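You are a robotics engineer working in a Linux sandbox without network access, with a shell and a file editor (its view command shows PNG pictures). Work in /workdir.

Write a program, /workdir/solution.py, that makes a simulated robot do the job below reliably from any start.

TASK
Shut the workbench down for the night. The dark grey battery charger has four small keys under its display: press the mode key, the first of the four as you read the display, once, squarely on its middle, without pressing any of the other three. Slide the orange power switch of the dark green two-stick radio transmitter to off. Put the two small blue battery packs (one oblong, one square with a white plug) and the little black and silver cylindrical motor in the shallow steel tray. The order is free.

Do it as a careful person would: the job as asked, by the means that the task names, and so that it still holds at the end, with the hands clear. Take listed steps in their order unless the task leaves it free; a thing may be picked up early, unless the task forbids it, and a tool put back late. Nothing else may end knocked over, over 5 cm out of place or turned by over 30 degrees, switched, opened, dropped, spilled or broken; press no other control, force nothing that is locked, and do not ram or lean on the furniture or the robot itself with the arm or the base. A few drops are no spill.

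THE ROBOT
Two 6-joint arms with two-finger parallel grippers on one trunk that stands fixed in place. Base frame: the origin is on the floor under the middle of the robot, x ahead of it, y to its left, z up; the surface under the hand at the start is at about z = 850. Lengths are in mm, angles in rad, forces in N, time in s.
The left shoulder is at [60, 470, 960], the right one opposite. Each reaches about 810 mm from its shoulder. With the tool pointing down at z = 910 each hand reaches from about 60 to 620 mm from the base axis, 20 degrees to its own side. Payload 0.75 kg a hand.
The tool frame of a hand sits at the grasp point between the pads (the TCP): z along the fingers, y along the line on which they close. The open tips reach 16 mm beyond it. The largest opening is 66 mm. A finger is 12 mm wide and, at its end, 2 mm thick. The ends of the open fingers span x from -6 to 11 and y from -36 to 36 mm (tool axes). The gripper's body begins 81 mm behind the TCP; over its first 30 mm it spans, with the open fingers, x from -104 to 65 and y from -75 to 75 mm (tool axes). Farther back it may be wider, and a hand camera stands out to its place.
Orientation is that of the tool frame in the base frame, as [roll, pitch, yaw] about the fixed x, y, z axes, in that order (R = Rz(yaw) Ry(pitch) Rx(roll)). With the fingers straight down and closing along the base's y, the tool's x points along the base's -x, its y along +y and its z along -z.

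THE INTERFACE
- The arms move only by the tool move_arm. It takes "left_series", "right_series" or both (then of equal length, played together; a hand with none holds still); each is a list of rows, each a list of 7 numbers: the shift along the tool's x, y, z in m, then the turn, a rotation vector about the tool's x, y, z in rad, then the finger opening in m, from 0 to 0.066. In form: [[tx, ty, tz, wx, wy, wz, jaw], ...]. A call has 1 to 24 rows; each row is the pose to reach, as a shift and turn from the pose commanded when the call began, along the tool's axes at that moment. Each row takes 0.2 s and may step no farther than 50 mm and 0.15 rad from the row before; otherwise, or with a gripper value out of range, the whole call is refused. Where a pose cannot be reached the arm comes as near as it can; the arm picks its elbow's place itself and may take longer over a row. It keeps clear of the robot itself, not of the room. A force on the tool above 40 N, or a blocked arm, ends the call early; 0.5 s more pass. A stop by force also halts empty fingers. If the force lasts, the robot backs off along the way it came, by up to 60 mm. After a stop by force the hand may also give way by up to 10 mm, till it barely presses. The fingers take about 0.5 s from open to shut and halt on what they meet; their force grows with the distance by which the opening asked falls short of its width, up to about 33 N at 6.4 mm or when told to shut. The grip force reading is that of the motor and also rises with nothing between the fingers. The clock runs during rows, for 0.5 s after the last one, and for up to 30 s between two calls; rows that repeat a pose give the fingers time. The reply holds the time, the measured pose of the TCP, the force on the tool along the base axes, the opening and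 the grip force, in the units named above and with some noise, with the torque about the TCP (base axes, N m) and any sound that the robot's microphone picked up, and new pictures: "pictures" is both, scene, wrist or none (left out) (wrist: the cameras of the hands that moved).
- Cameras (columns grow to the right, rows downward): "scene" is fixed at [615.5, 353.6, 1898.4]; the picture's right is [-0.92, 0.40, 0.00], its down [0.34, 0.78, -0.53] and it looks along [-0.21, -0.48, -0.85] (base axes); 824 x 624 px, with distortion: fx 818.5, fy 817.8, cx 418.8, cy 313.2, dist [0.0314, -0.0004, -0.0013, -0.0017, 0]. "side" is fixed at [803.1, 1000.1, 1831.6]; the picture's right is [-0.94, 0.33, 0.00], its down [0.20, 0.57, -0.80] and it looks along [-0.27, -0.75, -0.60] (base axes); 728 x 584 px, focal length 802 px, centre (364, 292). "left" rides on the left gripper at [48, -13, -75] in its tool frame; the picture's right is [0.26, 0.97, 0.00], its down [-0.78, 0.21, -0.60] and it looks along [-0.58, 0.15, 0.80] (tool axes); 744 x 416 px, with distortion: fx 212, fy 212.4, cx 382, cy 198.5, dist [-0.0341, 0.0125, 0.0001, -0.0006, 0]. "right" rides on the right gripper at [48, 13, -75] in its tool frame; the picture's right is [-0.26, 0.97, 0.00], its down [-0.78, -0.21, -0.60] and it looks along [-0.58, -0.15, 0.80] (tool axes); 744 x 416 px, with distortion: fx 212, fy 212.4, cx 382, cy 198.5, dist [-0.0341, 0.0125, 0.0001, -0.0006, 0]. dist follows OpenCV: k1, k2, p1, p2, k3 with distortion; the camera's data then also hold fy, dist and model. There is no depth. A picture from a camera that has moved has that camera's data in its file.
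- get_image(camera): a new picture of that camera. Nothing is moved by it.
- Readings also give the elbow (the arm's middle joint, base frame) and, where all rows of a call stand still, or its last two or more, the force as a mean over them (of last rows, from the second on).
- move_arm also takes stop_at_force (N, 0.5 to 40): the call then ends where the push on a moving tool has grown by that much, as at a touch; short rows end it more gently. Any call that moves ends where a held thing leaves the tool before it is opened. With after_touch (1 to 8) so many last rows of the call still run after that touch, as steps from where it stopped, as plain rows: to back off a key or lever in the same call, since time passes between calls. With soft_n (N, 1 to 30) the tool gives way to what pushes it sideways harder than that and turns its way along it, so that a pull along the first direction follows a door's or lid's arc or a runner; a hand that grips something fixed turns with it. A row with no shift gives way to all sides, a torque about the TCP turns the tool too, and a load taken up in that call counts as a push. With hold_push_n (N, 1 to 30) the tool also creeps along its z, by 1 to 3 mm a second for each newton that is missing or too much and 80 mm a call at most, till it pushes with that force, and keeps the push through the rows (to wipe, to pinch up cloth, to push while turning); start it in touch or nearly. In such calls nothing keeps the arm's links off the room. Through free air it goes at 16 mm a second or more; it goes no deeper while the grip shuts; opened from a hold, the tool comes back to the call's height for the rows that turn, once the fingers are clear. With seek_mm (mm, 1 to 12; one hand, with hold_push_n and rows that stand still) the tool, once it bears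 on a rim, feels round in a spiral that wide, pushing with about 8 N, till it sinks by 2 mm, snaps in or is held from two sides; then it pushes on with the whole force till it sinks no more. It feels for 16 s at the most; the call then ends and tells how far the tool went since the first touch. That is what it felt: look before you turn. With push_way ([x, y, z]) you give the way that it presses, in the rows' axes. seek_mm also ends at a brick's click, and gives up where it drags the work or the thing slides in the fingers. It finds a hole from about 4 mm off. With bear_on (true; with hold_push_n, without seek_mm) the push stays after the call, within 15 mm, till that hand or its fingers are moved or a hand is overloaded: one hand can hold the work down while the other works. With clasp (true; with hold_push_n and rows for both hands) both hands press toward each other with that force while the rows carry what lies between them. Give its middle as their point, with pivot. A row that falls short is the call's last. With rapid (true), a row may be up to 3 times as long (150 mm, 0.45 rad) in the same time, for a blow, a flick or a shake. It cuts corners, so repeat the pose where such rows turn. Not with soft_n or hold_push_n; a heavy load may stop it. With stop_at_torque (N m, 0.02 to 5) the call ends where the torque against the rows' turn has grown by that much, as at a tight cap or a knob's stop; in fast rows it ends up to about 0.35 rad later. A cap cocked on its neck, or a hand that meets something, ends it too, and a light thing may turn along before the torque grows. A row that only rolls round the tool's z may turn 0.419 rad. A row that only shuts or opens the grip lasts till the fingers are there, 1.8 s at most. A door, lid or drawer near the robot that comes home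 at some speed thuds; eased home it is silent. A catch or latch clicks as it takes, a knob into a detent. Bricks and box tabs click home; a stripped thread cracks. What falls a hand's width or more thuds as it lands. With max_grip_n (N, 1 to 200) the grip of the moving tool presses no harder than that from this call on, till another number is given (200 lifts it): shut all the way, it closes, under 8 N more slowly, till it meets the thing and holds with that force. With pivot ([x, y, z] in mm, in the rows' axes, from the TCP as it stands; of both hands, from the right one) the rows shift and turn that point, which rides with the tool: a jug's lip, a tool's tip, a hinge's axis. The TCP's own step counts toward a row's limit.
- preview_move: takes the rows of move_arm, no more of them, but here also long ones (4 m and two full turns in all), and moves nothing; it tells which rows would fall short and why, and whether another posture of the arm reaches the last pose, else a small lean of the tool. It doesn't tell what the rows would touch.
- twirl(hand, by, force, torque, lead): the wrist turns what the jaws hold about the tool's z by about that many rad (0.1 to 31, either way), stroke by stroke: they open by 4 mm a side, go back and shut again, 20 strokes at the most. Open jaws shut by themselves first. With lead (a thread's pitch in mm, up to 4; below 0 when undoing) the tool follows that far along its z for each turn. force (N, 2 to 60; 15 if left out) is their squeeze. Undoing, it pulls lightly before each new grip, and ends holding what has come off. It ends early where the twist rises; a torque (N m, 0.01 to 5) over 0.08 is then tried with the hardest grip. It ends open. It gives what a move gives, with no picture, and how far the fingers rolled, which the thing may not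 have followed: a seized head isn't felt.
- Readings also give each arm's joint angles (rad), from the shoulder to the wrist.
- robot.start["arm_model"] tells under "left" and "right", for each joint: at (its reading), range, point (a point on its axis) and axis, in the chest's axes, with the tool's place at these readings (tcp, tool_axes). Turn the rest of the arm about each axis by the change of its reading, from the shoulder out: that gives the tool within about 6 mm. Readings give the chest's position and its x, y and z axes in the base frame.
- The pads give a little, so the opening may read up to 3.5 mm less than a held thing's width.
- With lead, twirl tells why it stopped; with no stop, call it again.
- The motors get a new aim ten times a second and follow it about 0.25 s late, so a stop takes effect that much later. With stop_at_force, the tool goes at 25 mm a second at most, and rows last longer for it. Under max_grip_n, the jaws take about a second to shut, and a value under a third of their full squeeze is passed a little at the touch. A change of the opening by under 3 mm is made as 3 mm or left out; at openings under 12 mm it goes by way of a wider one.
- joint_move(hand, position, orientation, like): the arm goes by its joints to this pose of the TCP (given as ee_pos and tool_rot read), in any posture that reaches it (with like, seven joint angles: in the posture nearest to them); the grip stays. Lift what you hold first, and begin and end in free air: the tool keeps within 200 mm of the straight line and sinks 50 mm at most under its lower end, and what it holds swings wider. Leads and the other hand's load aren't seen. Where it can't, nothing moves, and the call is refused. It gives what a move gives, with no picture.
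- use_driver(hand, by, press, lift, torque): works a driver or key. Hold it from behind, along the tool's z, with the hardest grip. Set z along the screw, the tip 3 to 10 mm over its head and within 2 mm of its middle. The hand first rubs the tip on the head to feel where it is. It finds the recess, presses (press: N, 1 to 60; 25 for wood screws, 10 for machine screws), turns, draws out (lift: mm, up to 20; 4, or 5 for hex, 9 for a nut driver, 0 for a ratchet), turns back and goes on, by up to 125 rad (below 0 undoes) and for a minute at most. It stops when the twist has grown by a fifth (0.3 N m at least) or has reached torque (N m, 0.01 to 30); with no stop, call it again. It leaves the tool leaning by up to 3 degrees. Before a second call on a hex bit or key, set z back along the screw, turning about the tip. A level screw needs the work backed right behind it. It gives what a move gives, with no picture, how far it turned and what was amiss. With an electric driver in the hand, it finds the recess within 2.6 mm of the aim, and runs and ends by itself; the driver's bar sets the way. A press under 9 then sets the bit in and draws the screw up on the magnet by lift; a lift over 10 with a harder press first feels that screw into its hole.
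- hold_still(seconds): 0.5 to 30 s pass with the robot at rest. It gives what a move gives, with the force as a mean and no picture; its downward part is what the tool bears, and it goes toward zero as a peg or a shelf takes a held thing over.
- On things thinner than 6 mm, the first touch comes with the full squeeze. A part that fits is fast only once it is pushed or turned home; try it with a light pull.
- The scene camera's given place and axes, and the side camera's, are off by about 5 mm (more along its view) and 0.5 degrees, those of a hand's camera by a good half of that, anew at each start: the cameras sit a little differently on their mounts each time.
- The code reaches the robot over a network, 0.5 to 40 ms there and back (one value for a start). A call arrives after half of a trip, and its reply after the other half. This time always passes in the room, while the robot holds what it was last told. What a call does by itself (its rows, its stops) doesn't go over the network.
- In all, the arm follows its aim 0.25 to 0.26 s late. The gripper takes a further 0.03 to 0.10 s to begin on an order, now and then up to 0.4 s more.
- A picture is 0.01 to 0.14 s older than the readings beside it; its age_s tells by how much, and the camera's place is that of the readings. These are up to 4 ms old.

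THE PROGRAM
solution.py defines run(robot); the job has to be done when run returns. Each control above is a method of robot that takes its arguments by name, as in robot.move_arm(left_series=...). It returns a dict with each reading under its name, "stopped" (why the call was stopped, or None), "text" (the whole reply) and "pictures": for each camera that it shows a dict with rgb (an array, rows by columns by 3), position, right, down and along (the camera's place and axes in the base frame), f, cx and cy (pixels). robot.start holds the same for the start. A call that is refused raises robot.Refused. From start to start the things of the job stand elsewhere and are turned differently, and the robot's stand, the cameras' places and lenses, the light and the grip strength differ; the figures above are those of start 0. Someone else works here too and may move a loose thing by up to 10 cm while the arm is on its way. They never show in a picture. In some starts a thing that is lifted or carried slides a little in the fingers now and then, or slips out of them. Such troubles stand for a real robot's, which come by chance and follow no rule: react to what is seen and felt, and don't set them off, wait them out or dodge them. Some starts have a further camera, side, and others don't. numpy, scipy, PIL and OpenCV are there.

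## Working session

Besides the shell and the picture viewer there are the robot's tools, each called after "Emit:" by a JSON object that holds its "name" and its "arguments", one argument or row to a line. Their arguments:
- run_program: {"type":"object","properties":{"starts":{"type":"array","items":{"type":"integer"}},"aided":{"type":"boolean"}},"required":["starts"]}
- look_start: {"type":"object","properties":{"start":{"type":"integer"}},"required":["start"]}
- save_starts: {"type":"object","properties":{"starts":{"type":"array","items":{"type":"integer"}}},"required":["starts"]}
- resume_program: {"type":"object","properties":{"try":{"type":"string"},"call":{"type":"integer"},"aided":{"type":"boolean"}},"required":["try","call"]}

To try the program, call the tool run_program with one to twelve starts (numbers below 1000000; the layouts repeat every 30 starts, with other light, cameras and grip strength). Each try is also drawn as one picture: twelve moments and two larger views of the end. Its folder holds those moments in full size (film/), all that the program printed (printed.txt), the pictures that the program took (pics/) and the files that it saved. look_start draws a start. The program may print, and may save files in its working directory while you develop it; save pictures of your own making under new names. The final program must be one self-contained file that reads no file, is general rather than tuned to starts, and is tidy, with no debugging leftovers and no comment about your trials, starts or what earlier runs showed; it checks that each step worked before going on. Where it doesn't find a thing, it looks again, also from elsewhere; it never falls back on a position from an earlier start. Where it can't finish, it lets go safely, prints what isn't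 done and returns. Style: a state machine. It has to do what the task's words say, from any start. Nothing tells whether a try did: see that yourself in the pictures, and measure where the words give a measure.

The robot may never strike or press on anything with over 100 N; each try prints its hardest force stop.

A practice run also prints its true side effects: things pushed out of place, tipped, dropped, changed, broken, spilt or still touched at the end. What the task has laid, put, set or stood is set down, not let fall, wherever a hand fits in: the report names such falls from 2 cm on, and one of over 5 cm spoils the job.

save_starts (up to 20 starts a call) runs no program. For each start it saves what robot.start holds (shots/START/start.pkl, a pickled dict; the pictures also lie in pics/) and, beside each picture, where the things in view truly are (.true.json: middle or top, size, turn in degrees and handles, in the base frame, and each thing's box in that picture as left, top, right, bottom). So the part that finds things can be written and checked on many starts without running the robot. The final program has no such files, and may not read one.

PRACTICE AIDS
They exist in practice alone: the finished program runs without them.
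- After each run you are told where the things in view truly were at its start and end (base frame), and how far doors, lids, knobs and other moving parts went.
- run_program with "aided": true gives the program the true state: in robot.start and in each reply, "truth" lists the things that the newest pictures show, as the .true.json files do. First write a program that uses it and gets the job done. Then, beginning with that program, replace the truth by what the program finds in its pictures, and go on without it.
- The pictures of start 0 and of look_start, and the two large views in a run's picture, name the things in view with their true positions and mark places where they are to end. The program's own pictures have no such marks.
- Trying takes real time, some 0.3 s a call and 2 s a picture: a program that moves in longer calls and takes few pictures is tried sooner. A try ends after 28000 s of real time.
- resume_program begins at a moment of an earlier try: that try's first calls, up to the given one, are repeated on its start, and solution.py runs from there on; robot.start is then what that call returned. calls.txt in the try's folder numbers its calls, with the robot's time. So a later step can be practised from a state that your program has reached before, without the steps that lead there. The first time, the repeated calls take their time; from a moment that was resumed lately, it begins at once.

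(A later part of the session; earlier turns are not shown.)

```bash
cd /workdir/dev; cat p3_*.py
```

```text
# ---------------------------------------------------------------------------------------------- motion

# The robot leaves up to a millimetre of a move undone till the next one; a small roll to and fro makes it finish.
WIGGLE = np.array([0, 0, 0, 0, 0, 0.026])


class Stopped(Trouble):
    """The robot ended a move early."""


def crowding(gaps):
    """A cost that grows with every point that comes near something; about the worst shortfall from 25 mm."""
    return np.cbrt((short_of(25, gaps) ** 3).sum(-1))


class Friction:
    """Learns how far each joint comes to rest from its command, by posture and by the way it last turned."""

    SAG = np.array([0, 0.010, 0.005, 0, 0, 0])
    BAND = np.array([0.003, 0.018, 0.010, 0.004, 0.004, 0.005])

    def __init__(self):
        self.seen = []

    def note(self, q, way, lag):
        self.seen = self.seen[-79:] + [(q, way, lag)]

    def lag(self, q, way):
        """Reading less command, for rows of joint angles and of the ways (1 or -1) that the joints turn."""
        lag = self.SAG - self.BAND * way
        if not self.seen:
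            return lag
        old_q, old_way, old_lag = map(np.array, zip(*self.seen))
        age = np.arange(len(old_q), 0, -1.0)
        all_q, all_way, all_age = np.r_[old_q, q], np.r_[old_way, way], np.r_[age, np.zeros(len(q))]
        apart = (((all_q[:, None] - old_q) * [0.5, 1, 1, 1, 0.7, 0.4]) ** 2).sum(-1)
        alike = 1 + 0.5 * np.exp(-apart) + 0.08 * np.exp(-10 * apart - np.abs(all_age[:, None] - age) / 3)
        for j in range(6):
            used = np.flatnonzero(old_way[:, j])
            kernel = alike[:, used] * (1 + all_way[:, j, None] * old_way[used, j])
            surprise = old_lag[used, j] - self.SAG[j] + self.BAND[j] * old_way[used, j]
            lag[:, j] += kernel[len(old_q):] @ np.linalg.solve(kernel[used] + 0.05 * np.eye(len(used)), surprise)
        return lag


class Arm:
    """One arm, moved in calibrated joint angles with the joints' friction allowed for."""

    def __init__(self, robot, side, room):
        self.robot, self.side, self.room = robot, side, room
        self.chain = Chain(robot.start["arm_model"][side], np.round(robot.start["chest position"]))
        self.friction = Friction()
        self.error, self.way, self.clicks = np.zeros(12), np.zeros(6), 0
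        self.take(robot.start)
        self.sent, self.jaw = self.read, self.opening
        R, tcp = self.chain.forward(self.read)
        camera = robot.start["pictures"][side]
        self.seat_axes = R.T @ squared_up([camera[k] for k in ("right", "down", "along")])
        self.seat = R.T @ (np.array(camera["position"]) - tcp)

    def take(self, reply):
        self.reply, self.opening = reply, reply[self.side + "_opening"]
        self.clicks += str(reply.get("heard")).count("click")
        R = Rotation.from_euler("xyz", reply[self.side + "_tool_rot"]).as_matrix()
        self.read = self.chain.inverse(R, np.array(reply[self.side + "_ee_pos"]))

    @property
    def q(self):
        return self.read + self.error[:6]

    def point(self, on_tool):
        R, tcp = self.chain.forward(self.q)
        return tcp + R @ on_tool

    def camera_pose(self, angles, error):
        R, tcp = self.chain.forward(angles + error[:6])
        return R @ cv2.Rodrigues(error[6:9])[0] @ self.seat_axes, tcp + R @ (self.seat + error[9:])

    def posture(self, R, tcp):
        """Joint angles for poses of the tool; NaN where the arm would be strained."""
        q = self.chain.inverse(R, tcp)
        read = q - self.error[:6]
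        good = ((read > self.chain.low + 0.07) & (read < self.chain.high - 0.07)).all(-1)
        good &= (read[..., 2] > 0.36) & (read[..., 2] < 2.5) & (np.abs(read[..., 3]) < 1.5) & (read[..., 4] > 0.22)
        return np.where(good[..., None], q, np.nan)

    def gaps(self, q, points, ignore=None, floor=BENCH_Z):
        """How far the given points of the hand, and points of the forearm, are from the bench and what is on it."""
        elbow, wrist, R, tcp = self.chain.links(q)
        hand = points @ flipped(R) + tcp[..., None, :]
        forearm = elbow[..., None, :] + np.linspace(0, 1, 21)[:, None] * (wrist - elbow)[..., None, :]
        return np.concatenate([np.minimum(self.room.distance(hand, ignore), hand[..., 2] - floor),
                               self.room.distance(forearm) - 26], axis=-1)

    def clearance(self, q, points, ignore=None):
        return self.gaps(q, points, ignore).min(-1)

    def anchor(self):
        """Gives the arm an absolute command that holds it where it is, for the rows that follow to start from."""
        self.sent = self.read - self.friction.lag(self.q[None], np.zeros((1, 6)))[0] * [0, 1, 0, 0, 0, 0]
        R, tcp = self.chain.forward(self.sent)
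        self.take(self.robot.joint_move(hand=self.side, position=tcp.tolist(),
                                        orientation=Rotation.from_matrix(R).as_euler("xyz").tolist(),
                                        like=list(map(float, self.reply[self.side + "_joint angles"]))))

    def strides(self, path, pace):
        """The length of each step of a path, in rows."""
        R, tcp = self.chain.forward(path)
        turned = Rotation.from_matrix(flipped(R[:-1]) @ R[1:]).magnitude()
        return np.maximum(np.linalg.norm(np.diff(tcp, axis=0), axis=1) / pace, turned / 0.145)

    def send(self, commands, **options):
        """Plays commanded joint angles, one row each."""
        commands = np.vstack([self.sent, commands])
        while (long := np.flatnonzero(self.strides(commands, 48) > 1)).size:
            commands = np.insert(commands, long + 1, (commands[long] + commands[long + 1]) / 2, axis=0)
        pictures = options.pop("pictures", "none")
        for first in range(1, len(commands), 24):
            batch = commands[first:first + 24]
            (R0, tcp0), (R, tcp) = self.chain.forward(self.sent), self.chain.forward(batch)
            rows = np.c_[(tcp - tcp0) @ R0 / 1000, Rotation.from_matrix(R0.T @ R).as_rotvec(),
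                         np.full(len(batch), min(self.jaw, OPEN) / 1000)]
            self.take(self.robot.move_arm(**{self.side + "_series": rows.tolist()}, **options,
                                          pictures=pictures if first + 24 >= len(commands) else "none"))
            self.sent = batch[-1]
            if self.reply["stopped"]:
                why = self.reply["stopped"]
                self.anchor()
                raise Stopped(why)

    def commands(self, path, pace):
        """Rows for a close-spaced path of joint angles, at most pace mm apart, and the way each joint turns last."""
        path = np.vstack([self.q, path])
        length = np.r_[0, np.cumsum(self.strides(path, pace) + 1e-9)]
        speed = np.ones(int(length[-1] * 1.04) + 2)
        speed[0], speed[-1] = 0.6, 0.35
        marks = np.r_[0, np.cumsum(speed)] / speed.sum() * length[-1]
        rows = np.stack([np.interp(marks, length, joint) for joint in path.T], 1)
        way = np.zeros_like(rows)
        for k, step in enumerate(np.diff(rows, axis=0)):
            way[k + 1] = np.where(np.abs(step) > 1e-4, np.sign(step), way[k])
        way = way[1:] * (np.ptp(rows, axis=0) > 0.001)
        return np.where(way == 0, self.sent, rows[1:] - self.error[:6] - self.friction.lag(rows[1:], way)), way[-1]

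    def follow(self, path, pace=40.0, free=True, **options):
        """Moves along a path; a move that ends in free air teaches the friction model."""
        commands, way = self.commands(path, pace)
        self.way = np.where(way == 0, self.way, way)
        self.send(np.vstack([commands, commands[-1] + WIGGLE * free, commands[-1]]), **options)
        if free:
            self.friction.note(self.q, way, self.read - self.sent)

    def folding(self, q, points):
        """Postures by which a nearly stretched arm rises and then bends its elbow, if there is room for that.

        Shoulder and elbow always turn the same way: against each other, their friction would read as a large force.
        """
        bend = 0.9 - q[2]
        lifted = q - [0, 0.7 * bend + 0.08, 0.02, 0, 0, 0]
        corners = np.array([q, lifted, lifted + [0, 0.03, bend, 0, 0, 0]])
        gaps = self.clearance(np.linspace(corners[:-1], corners[1:], 20), points)
        return corners if bend > 0.1 and gaps.min() > min(gaps[0, 0] - 3, 15) else corners[:1]

    def travel(self, goal, **options):
        """Goes to a posture through free air."""
        points = hand_points(max(self.jaw, self.opening))
        for corner in self.folding(self.q, points)[1:]:
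            self.swing(corner)
        *corners, folded = self.folding(goal, points)
        path = self.route(folded, points)
        pace = 40 if self.clearance(path, points).min() > 20 else 20
        self.follow(path, pace, **({} if corners else options))
        for corner in corners[:0:-1]:
            self.swing(corner)
        if corners:
            self.swing(goal, **options)

    def swing(self, goal, **options):
        self.follow(np.linspace(self.q, goal, 12)[1:], 25, **options)

    def ease(self, goal, way, **options):
        """A swing in which shoulder and elbow both turn down (way 1) or both up (-1), if only a little."""
        goal = goal.copy()
        goal[1:3] += way * short_of(0.004, way * (goal - self.q)[1:3])
        self.swing(goal, **options)

    def route(self, goal, points):
        """The least crowded of some paths to a posture that rise and swing aside at either end."""
        def leg(start, end):
            steps = int(np.abs((end - start) * [1, 1, 0.7, 0.3, 0.3, 0.2]).max() / 0.015) + 2
            path = np.linspace(start, end, steps)[1:]
            return path, (crowding(self.gaps(path, points)) ** 3).sum() + 3 * len(path)

        detours = (0, 0), (0, 0.12), (0, 0.28), (0, 0.45), (0.1, 0.15), (-0.1, 0.15), (0.16, 0.3), (-0.16, 0.3)
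        detours = np.array([(aside, -up, 0, 0, 0, 0) for aside, up in detours])
        outs, ins = [leg(self.q, self.q + by) for by in detours], [leg(goal + by, goal) for by in detours]
        best, lowest = None, np.inf
        for a, b in sorted(np.ndindex(len(outs), len(ins)), key=lambda pair: outs[pair[0]][1] + ins[pair[1]][1]):
            if outs[a][1] + ins[b][1] < lowest:
                legs = outs[a], leg(self.q + detours[a], goal + detours[b]), ins[b]
                if (cost := sum(part[1] for part in legs)) < lowest:
                    best, lowest = np.vstack([part[0] for part in legs]), cost
        return best

    def straight(self, R, tcp):
        """The path on which the TCP goes straight to a place while the tool turns evenly to the given axes."""
        R0, start = self.chain.forward(self.q)
        share = np.linspace(0, 1, 25)[1:, None]
        axes = R0 @ Rotation.from_rotvec(share * Rotation.from_matrix(R0.T @ R).as_rotvec()).as_matrix()
        path = self.chain.inverse(axes, start + share * (tcp - start))
        if np.isnan(path).any() or np.abs(np.diff(path, axis=0)).max() > 0.5:
            raise Trouble("a straight move is out of reach")
        return path

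    def line(self, R, tcp, pace, **options):
        self.follow(self.straight(R, tcp), pace, **options)

    def home_in(self, R, tcp, tolerance, pace=10.0, tries=3, **options):
        """Goes straight to a pose, and corrects till the fingertips are within the tolerance."""
        for _ in range(tries):
            self.line(R, tcp, pace, **options)
            miss = np.linalg.norm(self.point(PAD) - tcp - R @ PAD)
            if miss < tolerance:
                break
        return miss

    def nudge(self, R, on_tool, place, **options):
        """A small step of a point of the tool to a place. It is exact, since none of the large joints turns back."""
        point, large = self.point(on_tool), np.arange(6) < 3
        twist = Rotation.from_matrix(R @ self.chain.forward(self.q)[0].T).as_rotvec()
        step = lsq_linear(np.c_[self.chain.levers(self.q, point), 30 * self.chain.joint_axes(self.q)[0]].T,
                          np.r_[place - point, 30 * twist], method="bvls",
                          bounds=(np.where(large & (self.way > 0), 0, -1), np.where(large & (self.way < 0), 0, 1))).x
        way = np.where(np.abs(step) > 0.002, np.sign(step), self.way)
        command = self.sent + step + 0.6 * Friction.BAND * (way - self.way)
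        self.way = way
        rows = np.linspace(self.sent, command, int(np.linalg.norm(place - point) / 6) + 2)[1:-1]
        self.send([*rows, command + WIGGLE, command - WIGGLE, command], **options)

    def sink(self, depth, pace):
        """Lowers the command straight down. The arm's softness makes a light push of what lies beyond a touch."""
        R, tcp = self.chain.forward(self.sent)
        commands = self.chain.inverse(R, tcp - np.linspace(0, depth, max(round(depth / pace), 1) + 1)[1:, None] * UP)
        if np.isnan(commands).any():
            raise Trouble("the stroke is out of reach")
        self.send(commands)

    def unload(self):
        """Ends a downward push in one row: the shoulder rises through its play, and the other joints stop pushing."""
        self.send([np.r_[self.sent[0], self.read[1:] - [0.075, 0.012, 0, 0, 0]]])

    def draw_back(self, distance):
        """Takes the hand away from what it was at: along the fingers, upward or in between, as there is room."""
        R, tcp = self.chain.forward(self.q)
        goals = self.chain.inverse(R, tcp + distance * unit(np.linspace(-R[:, 2], UP, 5)))
        paths = [np.linspace(self.q, goal, 12)[1:] for goal in (*goals, self.q - [0, distance / 600, 0, 0, 0, 0])
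                 if not np.isnan(goal).any()]
        self.follow(min(paths, key=lambda path: crowding(self.gaps(path, hand_points(self.opening))).sum()), 12)

    def shift(self, by, pace=20.0, **options):
        R, tcp = self.chain.forward(self.q)
        self.line(R, tcp + by, pace, **options)

    def grip(self, opening, **options):
        self.jaw = opening
        self.send(np.tile(self.sent, (4, 1)), **options)

    def view(self):
        """The picture that came with the last move, or else a new one."""
        pictures = self.reply.get("pictures") or {}
        if self.side not in pictures:
            pictures = self.robot.get_image(camera=self.side)["pictures"]
        return View(self, pictures[self.side])
```

```bash
cd /workdir/dev; cat p4_*.py
```

```text
# ---------------------------------------------------------------------------------------------- finding things

def disc(middle, radius):
    angle = np.linspace(0, 2 * np.pi, 24, endpoint=False)
    return np.array(middle, float) + radius * np.c_[np.cos(angle), np.sin(angle), 0 * angle]


def roller(start, end, radius):
    """A cylinder that lies along x."""
    return np.vstack([disc((0, 0, x), radius) for x in (start, end)])[:, ::-1]


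@dataclass
class Fit:
    """Where a stencil fits best, and how well (1 at best)."""
    position: np.ndarray
    yaw: float
    score: float

    def to_base(self, points):
        return self.position + np.asarray(points, float) @ turn(2, self.yaw).T

    def to_own(self, points):
        return (points - self.position) @ turn(2, self.yaw)


def stencil(patches, yaw, eye, cell, half):
    """Convex patches, each painted 1, 0 or -1, as an eye sees them on the level plane through their origin."""
    picture = np.zeros((2 * half + 1,) * 2, np.float32)
    for corners, value in patches:
        points = corners @ turn(2, yaw).T
        flat = (eye + (points - eye) * (eye[2] / (eye[2] - points[:, 2:])))[:, :2] / cell + half
        cv2.fillConvexPoly(picture, cv2.convexHull(np.rint(flat * 16).astype(np.int32)), float(value), shift=4)
    return picture / np.where(picture > 0, max((picture > 0).sum(), 1), max((picture < 0).sum(), 1)).astype(np.float32)


def match(views, layers, middle, reach, cell, yaws, allowed=None):
    """Slides and turns a stencil over the level plane round middle; all its layers have to agree with their cues.

    Over a wide reach the stencil is drawn as from straight above, over a short one as each view sees it.
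    The score is that of the part in sight.
    """
    half = int(1.35 * max(np.linalg.norm(c, axis=1).max() for _, patches in layers for c, _ in patches) / cell)
    cues = sorted({cue for cue, _ in layers})
    steps = [np.arange(-n, n + 1) * cell for n in (np.ones(2) * reach / cell).astype(int) + half]
    plane = middle + np.stack([*np.meshgrid(*steps), np.zeros((len(steps[1]), len(steps[0])))], -1)
    inner = np.s_[half:-half, half:-half]
    evidence, weights = [], 0
    for view in views:
        at = view.project(plane)
        weight = sample(view.clear, at) * view.sharpness(plane)
        weights, flat = weights + weight, np.array([sample(view.cues()[cue], at) for cue in cues]) * weight
        if np.max(reach) <= 40:
            evidence.append((view.position - middle, flat))
        else:
            evidence = [(1e6 * UP, flat + sum(earlier for _, earlier in evidence))]
    evidence = [(eye, dict(zip(cues, np.float32(flat / (weights + 0.005))))) for eye, flat in evidence]
    usable = True if allowed is None else allowed(plane[inner])
    best = Fit(middle, 0.0, 0.0)
    for yaw in yaws:
        score = usable * np.prod([np.maximum(sum(
            cv2.matchTemplate(flat[cue], stencil(patches, yaw, eye, cell, half), cv2.TM_CCORR)
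            for eye, flat in evidence), 0) for cue, patches in layers], axis=0) ** (1 / len(layers))
        at = np.unravel_index(score.argmax(), score.shape)
        if score[at] > best.score:
            best, (row, column) = Fit(plane[inner][at], yaw, float(score[at])), at
    if best.score:
        used = sum(np.abs(stencil(patches, best.yaw, evidence[0][0], cell, half)) for _, patches in layers)
        seen = (weights / (weights + 0.005))[row:row + 2 * half + 1, column:column + 2 * half + 1]
        best.score /= max(np.average(seen, weights=used), 0.4)
    return best


@dataclass
class Shape:
    """A thing's looks and the boxes that it fills, round a point at the given height over the bench."""
    height: float
    layers: list
    least: float
    boxes: tuple = ()
    grips: tuple = ()
    from_afar: list = None
    cell: float = 0.5
    step: float = deg(15)
    width: float = 16

    def search(self, views, middle, reach, allowed=None):
        """The likeliest place in a wide area."""
        return match(views, self.from_afar or self.layers, np.r_[middle[:2], BENCH_Z + self.height], reach, 1.5,
                     np.arange(0, 2 * np.pi, self.step), allowed)

    def pick(self, views, middle, reach):
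        """The best of the four likeliest places in a wide area."""
        rough = []
        for _ in range(4):
            rough.append(self.search(views, middle, reach, lambda at: away_from(at, [f.position for f in rough], 50)))
        return max((self.settle(views, fit, True) for fit in rough), key=lambda fit: fit.score)

    def settle(self, views, fit, any_way=False, allowed=None):
        """The exact place near a rough one, from the views that show it largest."""
        views = sorted(views, key=lambda view: -view.sharpness(fit.position) * view.sees(fit.position)[0])[:8]
        yaws = np.arange(0, 2 * np.pi, self.step) if any_way else fit.yaw + self.step * np.arange(-2, 3)
        fit = match(views, self.layers, fit.position, max(14, 26 * self.cell), 2 * self.cell, yaws, allowed)
        return match(views, self.layers, fit.position, 4, self.cell, fit.yaw + self.step * np.linspace(-0.8, 0.8, 13),
                     allowed)


def outline(middle, size, band=4):
    return [(block(middle, np.add(size, (2 * band, 2 * band, 0))), -1), (block(middle, size), 1)]


def on_panel(u, v, rise=0.0):
    """Points of the charger's sloping panel: u along the keys and v up the slope from the mode key's middle."""
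    u, v, rise = np.broadcast_arrays(u, v, rise)
    return np.stack([v, -u, rise], -1) @ turn(1, -PANEL_SLOPE).T


def panel_patch(left, right, low, high):
    return on_panel([left, right, right, left], [low, low, high, high])


def key_square(number, half):
    return panel_patch(KEY_PITCH * number - half, KEY_PITCH * number + half, -half, half)


def key_frames(*numbers):
    """The lines printed round the charger's keys: red for the mode key, green for the last one."""
    return [(key_square(n, half), value) for half, value in ((10.4, -1), (8.4, 1), (7.1, -1), (5, 0)) for n in numbers]


PANEL_SLOPE, KEY_PITCH, KEY_RISE = deg(25.7), 18.1, 2.7
CHARGER = Shape(
    32.5, [("red print", key_frames(0)), ("green print", key_frames(3)), ("print", key_frames(0, 1, 2, 3))], 0.06,
    from_afar=[("red print", [(panel_patch(-18, 45, -10, 18), -1), (key_square(0, 8.5), 1)]),
               ("green print", [(panel_patch(9, 72, -10, 18), -1), (key_square(3, 8.5), 1)]),
               ("print", [(panel_patch(-22, 76, -12, 18), -1), (panel_patch(-9, 63, -13, 18), 1)]),
               ("print", [(panel_patch(-22, 76, 22, 46), -1), (panel_patch(-6, 61, 29, 42), 1)]),
               ("grey", [(panel_patch(-30, 80, -12, 24), 1)]),
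               ("ground", [(block((-42, -27, -30), (16, 100, 0)), 1), (block((42, -27, 0), (112, 116, 0)), -1)])],
    cell=0.25, step=deg(6))

CHARGER_SURFACE = np.vstack([box_surface((42, -27, -20), (126, 126, 24), 4), box_surface((80, -27, 8), (50, 126, 32), 4),
                             on_panel(*combinations(np.arange(-36, 90, 4), np.arange(-20, 62, 4)))])


def car_parts(grow):
    """The model car's wheels, chassis and front bumper, each made larger all round."""
    wheel = roller(-11 - grow, 11 + grow, 29 + grow)[:, [1, 0, 2]]
    parts = [*(wheel + hub for hub in CAR_HUBS), *(block(at, np.add(size, 2 * grow)) for at, size in CAR_BOXES[:2])]
    return [part @ CAR_ROLL.T for part in parts]


# The car stands askew on a post. Its boxes are the chassis, the bumpers, the battery, and its strap and plugs.
CAR_ROLL, CAR_HUBS = turn(0, deg(15)), np.stack(combinations([-74, 74], [-53, 53], [0]), 1)
CAR_BOXES = [((4, 4, 14), (235, 50, 30)), ((-118, 3, 10), (14, 84, 20)), ((126, 4, 14), (10, 84, 20)),
             ((23, 8, 36), (36, 50, 24)), ((25, 70, 35), (30, 64, 6)), ((1, 55, 21), (8, 22, 8)),
             ((25, 37, -13), (12, 12, 30))]
CAR_OUTLINE = "ground", [(part, value) for grow, value in ((12, 1), (0, -1)) for part in car_parts(grow)]
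CAR = Shape(102, [CAR_OUTLINE, ("blue", outline((-80, -6, 22), (20, 26, 12), 10))], 0.25, from_afar=[CAR_OUTLINE],
            cell=1.0, step=deg(6))
WHEEL = np.array([(x, y, z) for x, y, z in zip(*combinations(range(-28, 29, 4), range(-9, 10, 3), range(-28, 29, 4)))
                  if np.hypot(x, z) < 28.5])
CAR_SURFACE = np.vstack([np.vstack([*(WHEEL + hub for hub in CAR_HUBS), *(box_surface(*box, 4) for box in CAR_BOXES)])
                         @ CAR_ROLL.T, box_surface((2, 11, -49), (16, 16, 100), 4),
                         box_surface((2, 11, -94), (70, 70, 10), 4)])

# The transmitter's origin lies midway between its sticks; the switch slides along x, and is off far from them.
SWITCH_ON, SWITCH_OFF, KNOB_SIZE = -28.5, -38.5, np.array([9.0, 12.0, 7.0])
KNOB = Shape(42, [("orange", outline((0, 0, 0), KNOB_SIZE, 3))], 0.5, cell=0.25)
TRANSMITTER_FACE = [
    *(("pale", [(disc((0, y, 0), radius), value) for radius, value in ((33, -1), (28, 1), (22, -1), (12, 0))])
      for y in (-46.5, 46.5)),
    ("orange", outline((-33, 0, 3), (20, 12, 0), 14))]
TRANSMITTER = Shape(
    38.5, TRANSMITTER_FACE, 0.3,
    boxes=(((-18, 0, -19), (150, 172, 38)), ((70, 0, -15), (32, 96, 20)),
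           ((0, -46.5, 18), (12, 12, 36)), ((0, 46.5, 18), (12, 12, 36))),
    from_afar=[*TRANSMITTER_FACE,
               ("ground", [(block((-18, 0, 0), (190, 210, 0)), 1), (block((-18, 0, 0), (146, 168, 0)), -1)])],
    step=deg(6))

TRAY_INSIDE, TRAY_FLOOR, TRAY_RIM = np.array([121.0, 76.0]), 2.0, 20.0
TRAY = Shape(
    10, [("steel", [(block((0, 0, 0), (140, 96, 20)), -1),
                    (np.vstack([block((0, 0, 10), (128, 84, 0)), block((0, 0, -10), (123, 78, 0))]), 1),
                    (block((0, 0, 0), (100, 56, 0)), 0)])], 0.6,
    boxes=(*(((x, 0, 0), (4, 84, 20)) for x in (-62.5, 62.5)), *(((0, y, 0), (129, 4, 20)) for y in (-40, 40))),
    cell=0.75, step=deg(6))


def motor_ring(x):
    return "red", [(block((x - 2, 0, 6.5), (13, 9, 0)), -1), (block((x, 0, 6.5), (5, 9, 0)), 0),
                   (block((x, 0, 6.5), (2, 9, 0)), 1)]


# A grip is the direction in which the fingers close, the least and the greatest width there, and a cost.
ITEMS = {
    "square pack": Shape(
        5.5, [("blue", outline((0, 0, 0), (29.5, 20.5, 11)))], 0.45,
        boxes=(((0, 0, 0), (30, 21, 11)), ((0, 0, 2), (18, 41, 6))),
        grips=((0, 29.5, 30, 0), (np.pi / 2, 20, 41, 30)), width=21),
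    "oblong pack": Shape(
        5, [("blue", [*outline((1.2, 0, 0), (35.5, 23, 10)), (block((4, 0, 5), (25, 19, 0)), 0),
                      (block((-17.5, 0, 0), (3, 18, 8)), 0)])], 0.45,
        boxes=(((0, 0, 0), (38, 23, 10)),),
        grips=((np.pi / 2, 23, 23, 0), (0, 38, 38, 8)), width=22),
    "motor": Shape(
        7.5, [("metal", [(roller(-15, 15, 11.5), -1), (roller(-10.5, 10.5, 7.5), 1), (block((5.5, 0, 4), (4.5, 15, 6)), 0)]),
              ("metal", [(block((17, 0, 0), (7, 14, 0)), -1), (roller(13, 21, 2.5), 0), (roller(13, 20, 1), 1)]),
              motor_ring(5.5)], 0.4,
        boxes=(((0, 0, 0), (21, 15, 15)), ((15, 0, 0), (10, 3, 3))),
        grips=((np.pi / 2, 14, 16, 0), (0, 20, 41, 40)),
        from_afar=[("metal", [(roller(-14.5, 14.5, 11.5), -1), (roller(-10.5, 10.5, 7.5), 1)]),
                   ("ground", [(roller(-22, 22, 17), 1), (roller(-13.5, 13.5, 10), 0)])]),
}
# On the tray's steel, the motor stands out by its red ring alone.
IN_TRAY = {**ITEMS, "motor": Shape(
    9.5, [motor_ring(0), ("steel", [(block((0, 0, 3), (16, 24, 0)), 1), (block((0, 0, 5), (6, 16, 0)), 0)])], 0.42,
    boxes=(((0, 0, 0), (32, 16, 15)),))}


def spot(shapes, views, middle, reach, allowed, doubt=1.0, known=()):
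    """Finds those of the named shapes that lie in an area, each at a place of its own, besides the known ones."""
    found = dict(known)
    sought = {name: shape for name, shape in shapes.items() if name not in found}

    def find(shape):
        def vacant(places):
            return allowed(places) & away_from(places, [fit.position for fit in found.values()], shape.width)
        return shape.settle(views, shape.search(views, middle, reach, vacant), True, vacant)

    while sought:
        fits = {name: find(shape) for name, shape in sought.items()}
        name = max(fits, key=lambda n: fits[n].score)
        if fits[name].score >= doubt * sought.pop(name).least:
            found[name] = fits[name]
    return found
```

```bash
cd /workdir/dev; cat p5_*.py
```

```text
# ---------------------------------------------------------------------------------------------- planning

HOVER, CARRY = 50.0, TRAY_RIM + 10
# Stages on the way to the key: by how much the waist stands turned aside, and how high the hand is.
KEY_STAGES = (0.13, 38), (0.01, 26), (0, 17)


def strain(q):
    """A cost for nearly stretched elbows, where friction shows as a large force."""
    return 40 * (short_of(0.8, q[..., 2]) + short_of(0.55, q[..., 2]))


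def reachable(*postures):
    return np.flatnonzero(~np.isnan(sum(postures)).any(-1))


def plan_look(arm, point, distance, way):
    """The cheapest safe posture from which the hand camera sees a point along a certain way, and its cost."""
    heading, lean, roll, farther = combinations(deg(np.arange(-90, 91, 18)), deg(np.arange(0, 61, 12)),
                                                deg(np.arange(-180, 180, 20)), [1, 1.25, 1.6])
    R = tool_frame(heading, lean, roll)
    sight = R @ unit(PAD + [12, 0, 0] - arm.seat)
    q = arm.posture(R, point - R @ arm.seat - (distance * farther)[:, None] * sight)
    k = reachable(q)
    if not k.size:
        return None, np.inf
    gap = arm.clearance(q[k], hand_points(OPEN)[::2])
    ray = point - sight[k, None] * np.arange(60, 200, 10)[:, None]
    hidden = np.minimum(short_of(8, arm.room.distance(ray)), 12).sum(1)
    cost = (angle_between(sight[k], way) + 40 * (farther[k] - 1) + 0.25 * hidden + 0.5 * strain(q[k])
            + 4 * np.abs(q[k] - arm.q).max(1) + 2 * short_of(35, gap) + np.where(gap < 18, np.inf, 0))
    return q[k[cost.argmin()]], cost.min()


@dataclass
class Grasp:
    """A pose in which the fingers stand on either side of an item; load and middle are the item in tool axes."""
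    arm: Arm
    name: str
    R: np.ndarray
    tcp: np.ndarray
    widths: tuple
    opening: float
    load: np.ndarray
    middle: np.ndarray
    cost: float


def plan_grasps(arm, name, fit):
    """The ways in which an arm can take an item, the best first."""
    shape, grasps = ITEMS[name], []
    surface = fit.to_base(np.vstack([box_surface(*box, pitch=7) for box in shape.boxes]))
    flip, lean, tilt = combinations([0, np.pi], deg(np.arange(-36, 37, 6)), deg([-10, -5, 0, 5, 10]))
    for (direction, least, most, dislike), spare in ((grip, spare) for grip in shape.grips for spare in (16, 8)):
        R = turn(2, fit.yaw + direction + flip - np.pi / 2) @ turn(0, tilt) @ turn(1, np.pi - lean)
        tips, tcp = tip_points(most + spare), fit.position - R @ PAD
        lowest = (tips @ flipped(R))[..., 2].min(1) + tcp[:, 2]
        tcp = tcp + R[..., 2] * ((fit.position[2] - shape.height + 1.5 - lowest) / R[:, 2, 2])[:, None]
        stages = [arm.posture(R, tcp + by) for by in (0, -HOVER * R[..., 2], CARRY * UP)]
        k = reachable(*stages)
        if not k.size:
            continue
        body = np.min([arm.clearance(q[k], hand_points(most + spare, -25), name) for q in stages], axis=0)
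        fingers = arm.room.distance(tips @ flipped(R[k]) + tcp[k, None], name).min(1)
        uneven = most * np.sin(np.abs(tilt[k]))
        cost = (dislike + (16 - spare) + 0.3 * np.degrees(np.abs(lean[k])) + 4 * uneven + 2 * uneven ** 2
                + 2 * short_of(20, body) + 6 * short_of(4, fingers) + strain(stages[2][k])
                + 3 * np.abs(stages[1][k] - arm.q).max(1))
        grasps += [Grasp(arm, name, R[i], tcp[i], (least, most), most + spare, (surface - tcp[i]) @ R[i],
                         (fit.position - tcp[i]) @ R[i], c) for i, c in zip(k[body > 0], cost[body > 0])]
    return sorted(grasps, key=lambda grasp: grasp.cost)


@dataclass
class Delivery:
    """The path that carries an item to above a free place in the tray, and the pose in which it is let go."""
    path: np.ndarray
    R: np.ndarray
    tcp: np.ndarray
    cost: float


def plan_delivery(grasp, R0, tcp0, tray, last):
    """From a pose at carrying height to the best place in the tray, with the item kept level; None if there is none.

    The middle of the tray is kept free for the last item.
    """
    arm, room = grasp.arm, grasp.arm.room
    spin, u, v = combinations(deg(np.arange(-180, 181, 15)), np.arange(-45, 46, 5.0), np.arange(-24, 25, 6.0))
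    R = turn(2, spin) @ R0
    place = tray.to_base(np.c_[u, v, 0 * u])
    tcp = place - R @ grasp.middle
    tcp[:, 2] = grasp.tcp[2] + TRAY_FLOOR
    down, above = arm.posture(R, tcp), arm.posture(R, tcp + CARRY * UP)
    k = reachable(down, above)
    if not k.size:
        return None
    load, tips = (points @ flipped(R[k]) + tcp[k, None] for points in (grasp.load, tip_points(grasp.widths[1] + 6)[::2]))
    margin = np.minimum(room.distance(load[:, ::2], grasp.name).min(1), room.distance(tips, grasp.name).min(1) + 2)
    aside = np.linalg.norm((load - tray.position)[..., :2], axis=-1).min(1)
    cost = (6 * short_of(6, margin) + 0.3 * short_of(12, margin) + 0.8 * short_of(0 if last else 28, aside)
            + 1.5 * np.abs(spin[k]) + strain(above[k]))
    for i, c in sorted(zip(k[margin > 1], cost[margin > 1]), key=lambda pair: pair[1])[:60:2]:
        body = arm.clearance(down[i], hand_points(grasp.opening, -25), grasp.name)
        path = plan_carry(grasp, R0, tcp0, spin[i], tcp[i] + (CARRY - TRAY_FLOOR) * UP) if body > 8 else None
        if path is not None:
            return Delivery(path, R[i], tcp[i], c)
    return None


def plan_carry(grasp, R0, tcp0, spin, tcp1):
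    """A level path for a held item: straight if that is clear, else round or, at last, over what is in the way."""
    arm = grasp.arm
    share = np.linspace(0, 1, 30)[:, None]
    R = turn(2, share[:, 0] * spin) @ R0
    start, end = tcp0 + R0 @ grasp.middle, tcp1 + R[-1] @ grasp.middle
    aside = np.cross(UP, unit(end - start + [1e-6, 0, 0]))
    for swerve, rise in ((0, 0), (35, 0), (-35, 0), (70, 0), (-70, 0), (110, 0), (-110, 0), (0, 18)):
        bow = np.sin(np.pi * share) ** 0.7 * (swerve * aside + rise * UP)
        path = arm.posture(R, start + share * (end - start) + bow - R @ grasp.middle)
        if np.isnan(path).any() or np.abs(np.diff(path, axis=0)).max() > 0.6:
            continue
        gaps = np.minimum(arm.clearance(path, hand_points(grasp.widths[1], -25), grasp.name) - 7,
                          arm.clearance(path, np.vstack([grasp.load, tip_points(grasp.widths[1])]), grasp.name))
        if gaps.min() > min(7, gaps[0] - 1):
            return path
    return None


def plan_fetch(arms, name, fit, tray, last):
    """The grasp that makes taking an item and setting it in the tray easiest; None if there is none."""
    best, lowest = None, np.inf
    for arm in arms:
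        failed = set()
        for grasp in plan_grasps(arm, name, fit)[:80]:
            slant = tuple(np.round(grasp.R[2], 2))
            if grasp.cost >= lowest or slant in failed:
                continue
            delivery = plan_delivery(grasp, grasp.R, grasp.tcp + CARRY * UP, tray, last)
            if delivery is None:
                failed.add(slant)
            elif grasp.cost + delivery.cost < lowest:
                best, lowest = grasp, grasp.cost + delivery.cost
                if delivery.cost < 18:
                    break
    return best


def plan_slide(arm, radio, knob):
    """Tool axes, and the places of the TCP before and after the closed fingertips have pushed the switch off."""
    lean, tilt, flip = combinations(deg(np.arange(-12, 25, 4)), deg(np.arange(-24, 25, 4)), [0, np.pi])
    R = turn(2, radio.yaw) @ turn(0, tilt) @ tool_frame(0, lean, flip)
    edge = np.where(flip[:, None] == 0, [9.0, 0, TIP], [-2.0, 0, TIP])
    start, end = (radio.to_base([x + KNOB_SIZE[0] / 2, knob[1], 0]) + 4 * UP - np.einsum("nij,nj->ni", R, edge)
                  for x in (knob[0] + 6, SWITCH_OFF))
    stages = [arm.posture(R, tcp) for tcp in (start, end, start + HOVER * UP)]
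    k = reachable(*stages)
    if not k.size:
        return None, np.inf
    body = np.min([arm.clearance(q[k], hand_points(0, -20)) for q in stages], axis=0)
    cost = np.degrees(np.abs(lean[k]) + 0.6 * np.abs(tilt[k])) + 4 * flip[k] + 3 * short_of(18, body) + strain(stages[2][k])
    i = k[cost.argmin()]
    return (R[i], start[i], end[i]), cost.min()


def key_normal(panel):
    return panel.to_base(on_panel(0, 0, 1)) - panel.position


def key_middle(panel):
    return panel.to_base(on_panel(0, 0, KEY_RISE))


def press_corner(R, panel):
    """The point of the closed fingertips that meets the key first."""
    return PAD - np.clip(8 * flipped(R) @ key_normal(panel), -1, 1) * [4.5, 1, 0]


def press_place(R, panel):
    """The place of the TCP at which the fingertips touch the middle of the mode key."""
    return key_middle(panel) - np.einsum("...ij,...j->...i", R, press_corner(R, panel))


def key_stages(q, side):
    """The postures by which the outstretched arm swings in from one side, under what overhangs, to a posture."""
    return [q + [side * aside, -height / 940, -height / 2000, 0, 0, 0] for aside, height in KEY_STAGES]


def plan_press(arm, panel, side, floor):
    """Tool axes that meet the key as squarely as reach and surroundings allow; None if there are none.

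    The hand leans, and it bounces least on the key if it does so along the line on which the fingers close.
    """
    normal, best, lowest = key_normal(panel), None, np.inf
    next_key = panel.to_base(on_panel(KEY_PITCH - 5.8, np.linspace(-5, 5, 5), KEY_RISE))
    for heading in panel.yaw + deg(np.arange(-60, 61, 3)):
        R = tool_frame(heading, *combinations(deg(np.arange(20, 69, 2)), deg(np.arange(-180, 180, 10))))
        R = R[np.abs(R[..., 0] @ normal) > 0.15]
        pressed = press_place(R, panel)
        q = arm.posture(R, pressed)
        k = reachable(q)
        if not k.size:
            continue
        R, stages = R[k], (q[k], *key_stages(q[k], side))
        gaps = np.min([arm.gaps(stage, hand_points(0, -40), floor=floor) for stage in stages], axis=0)
        tips = tip_points(0) @ flipped(R) + pressed[k, None]
        beside = np.linalg.norm(tips[:, :, None] - next_key, axis=-1).min((1, 2))
        cost = (0.5 * angle_between(R[..., 2], -normal) + 60 * short_of(0.52, np.abs(R[..., 1] @ normal))
                + crowding(gaps) + 4 * short_of(12, gaps.min(1)) + 2 * short_of(8, beside) + strain(q[k])
                + np.where(gaps.min(1) > 2, 0, np.inf))
        if cost.min() < lowest:
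            best, lowest = R[cost.argmin()], cost.min()
    return best
```

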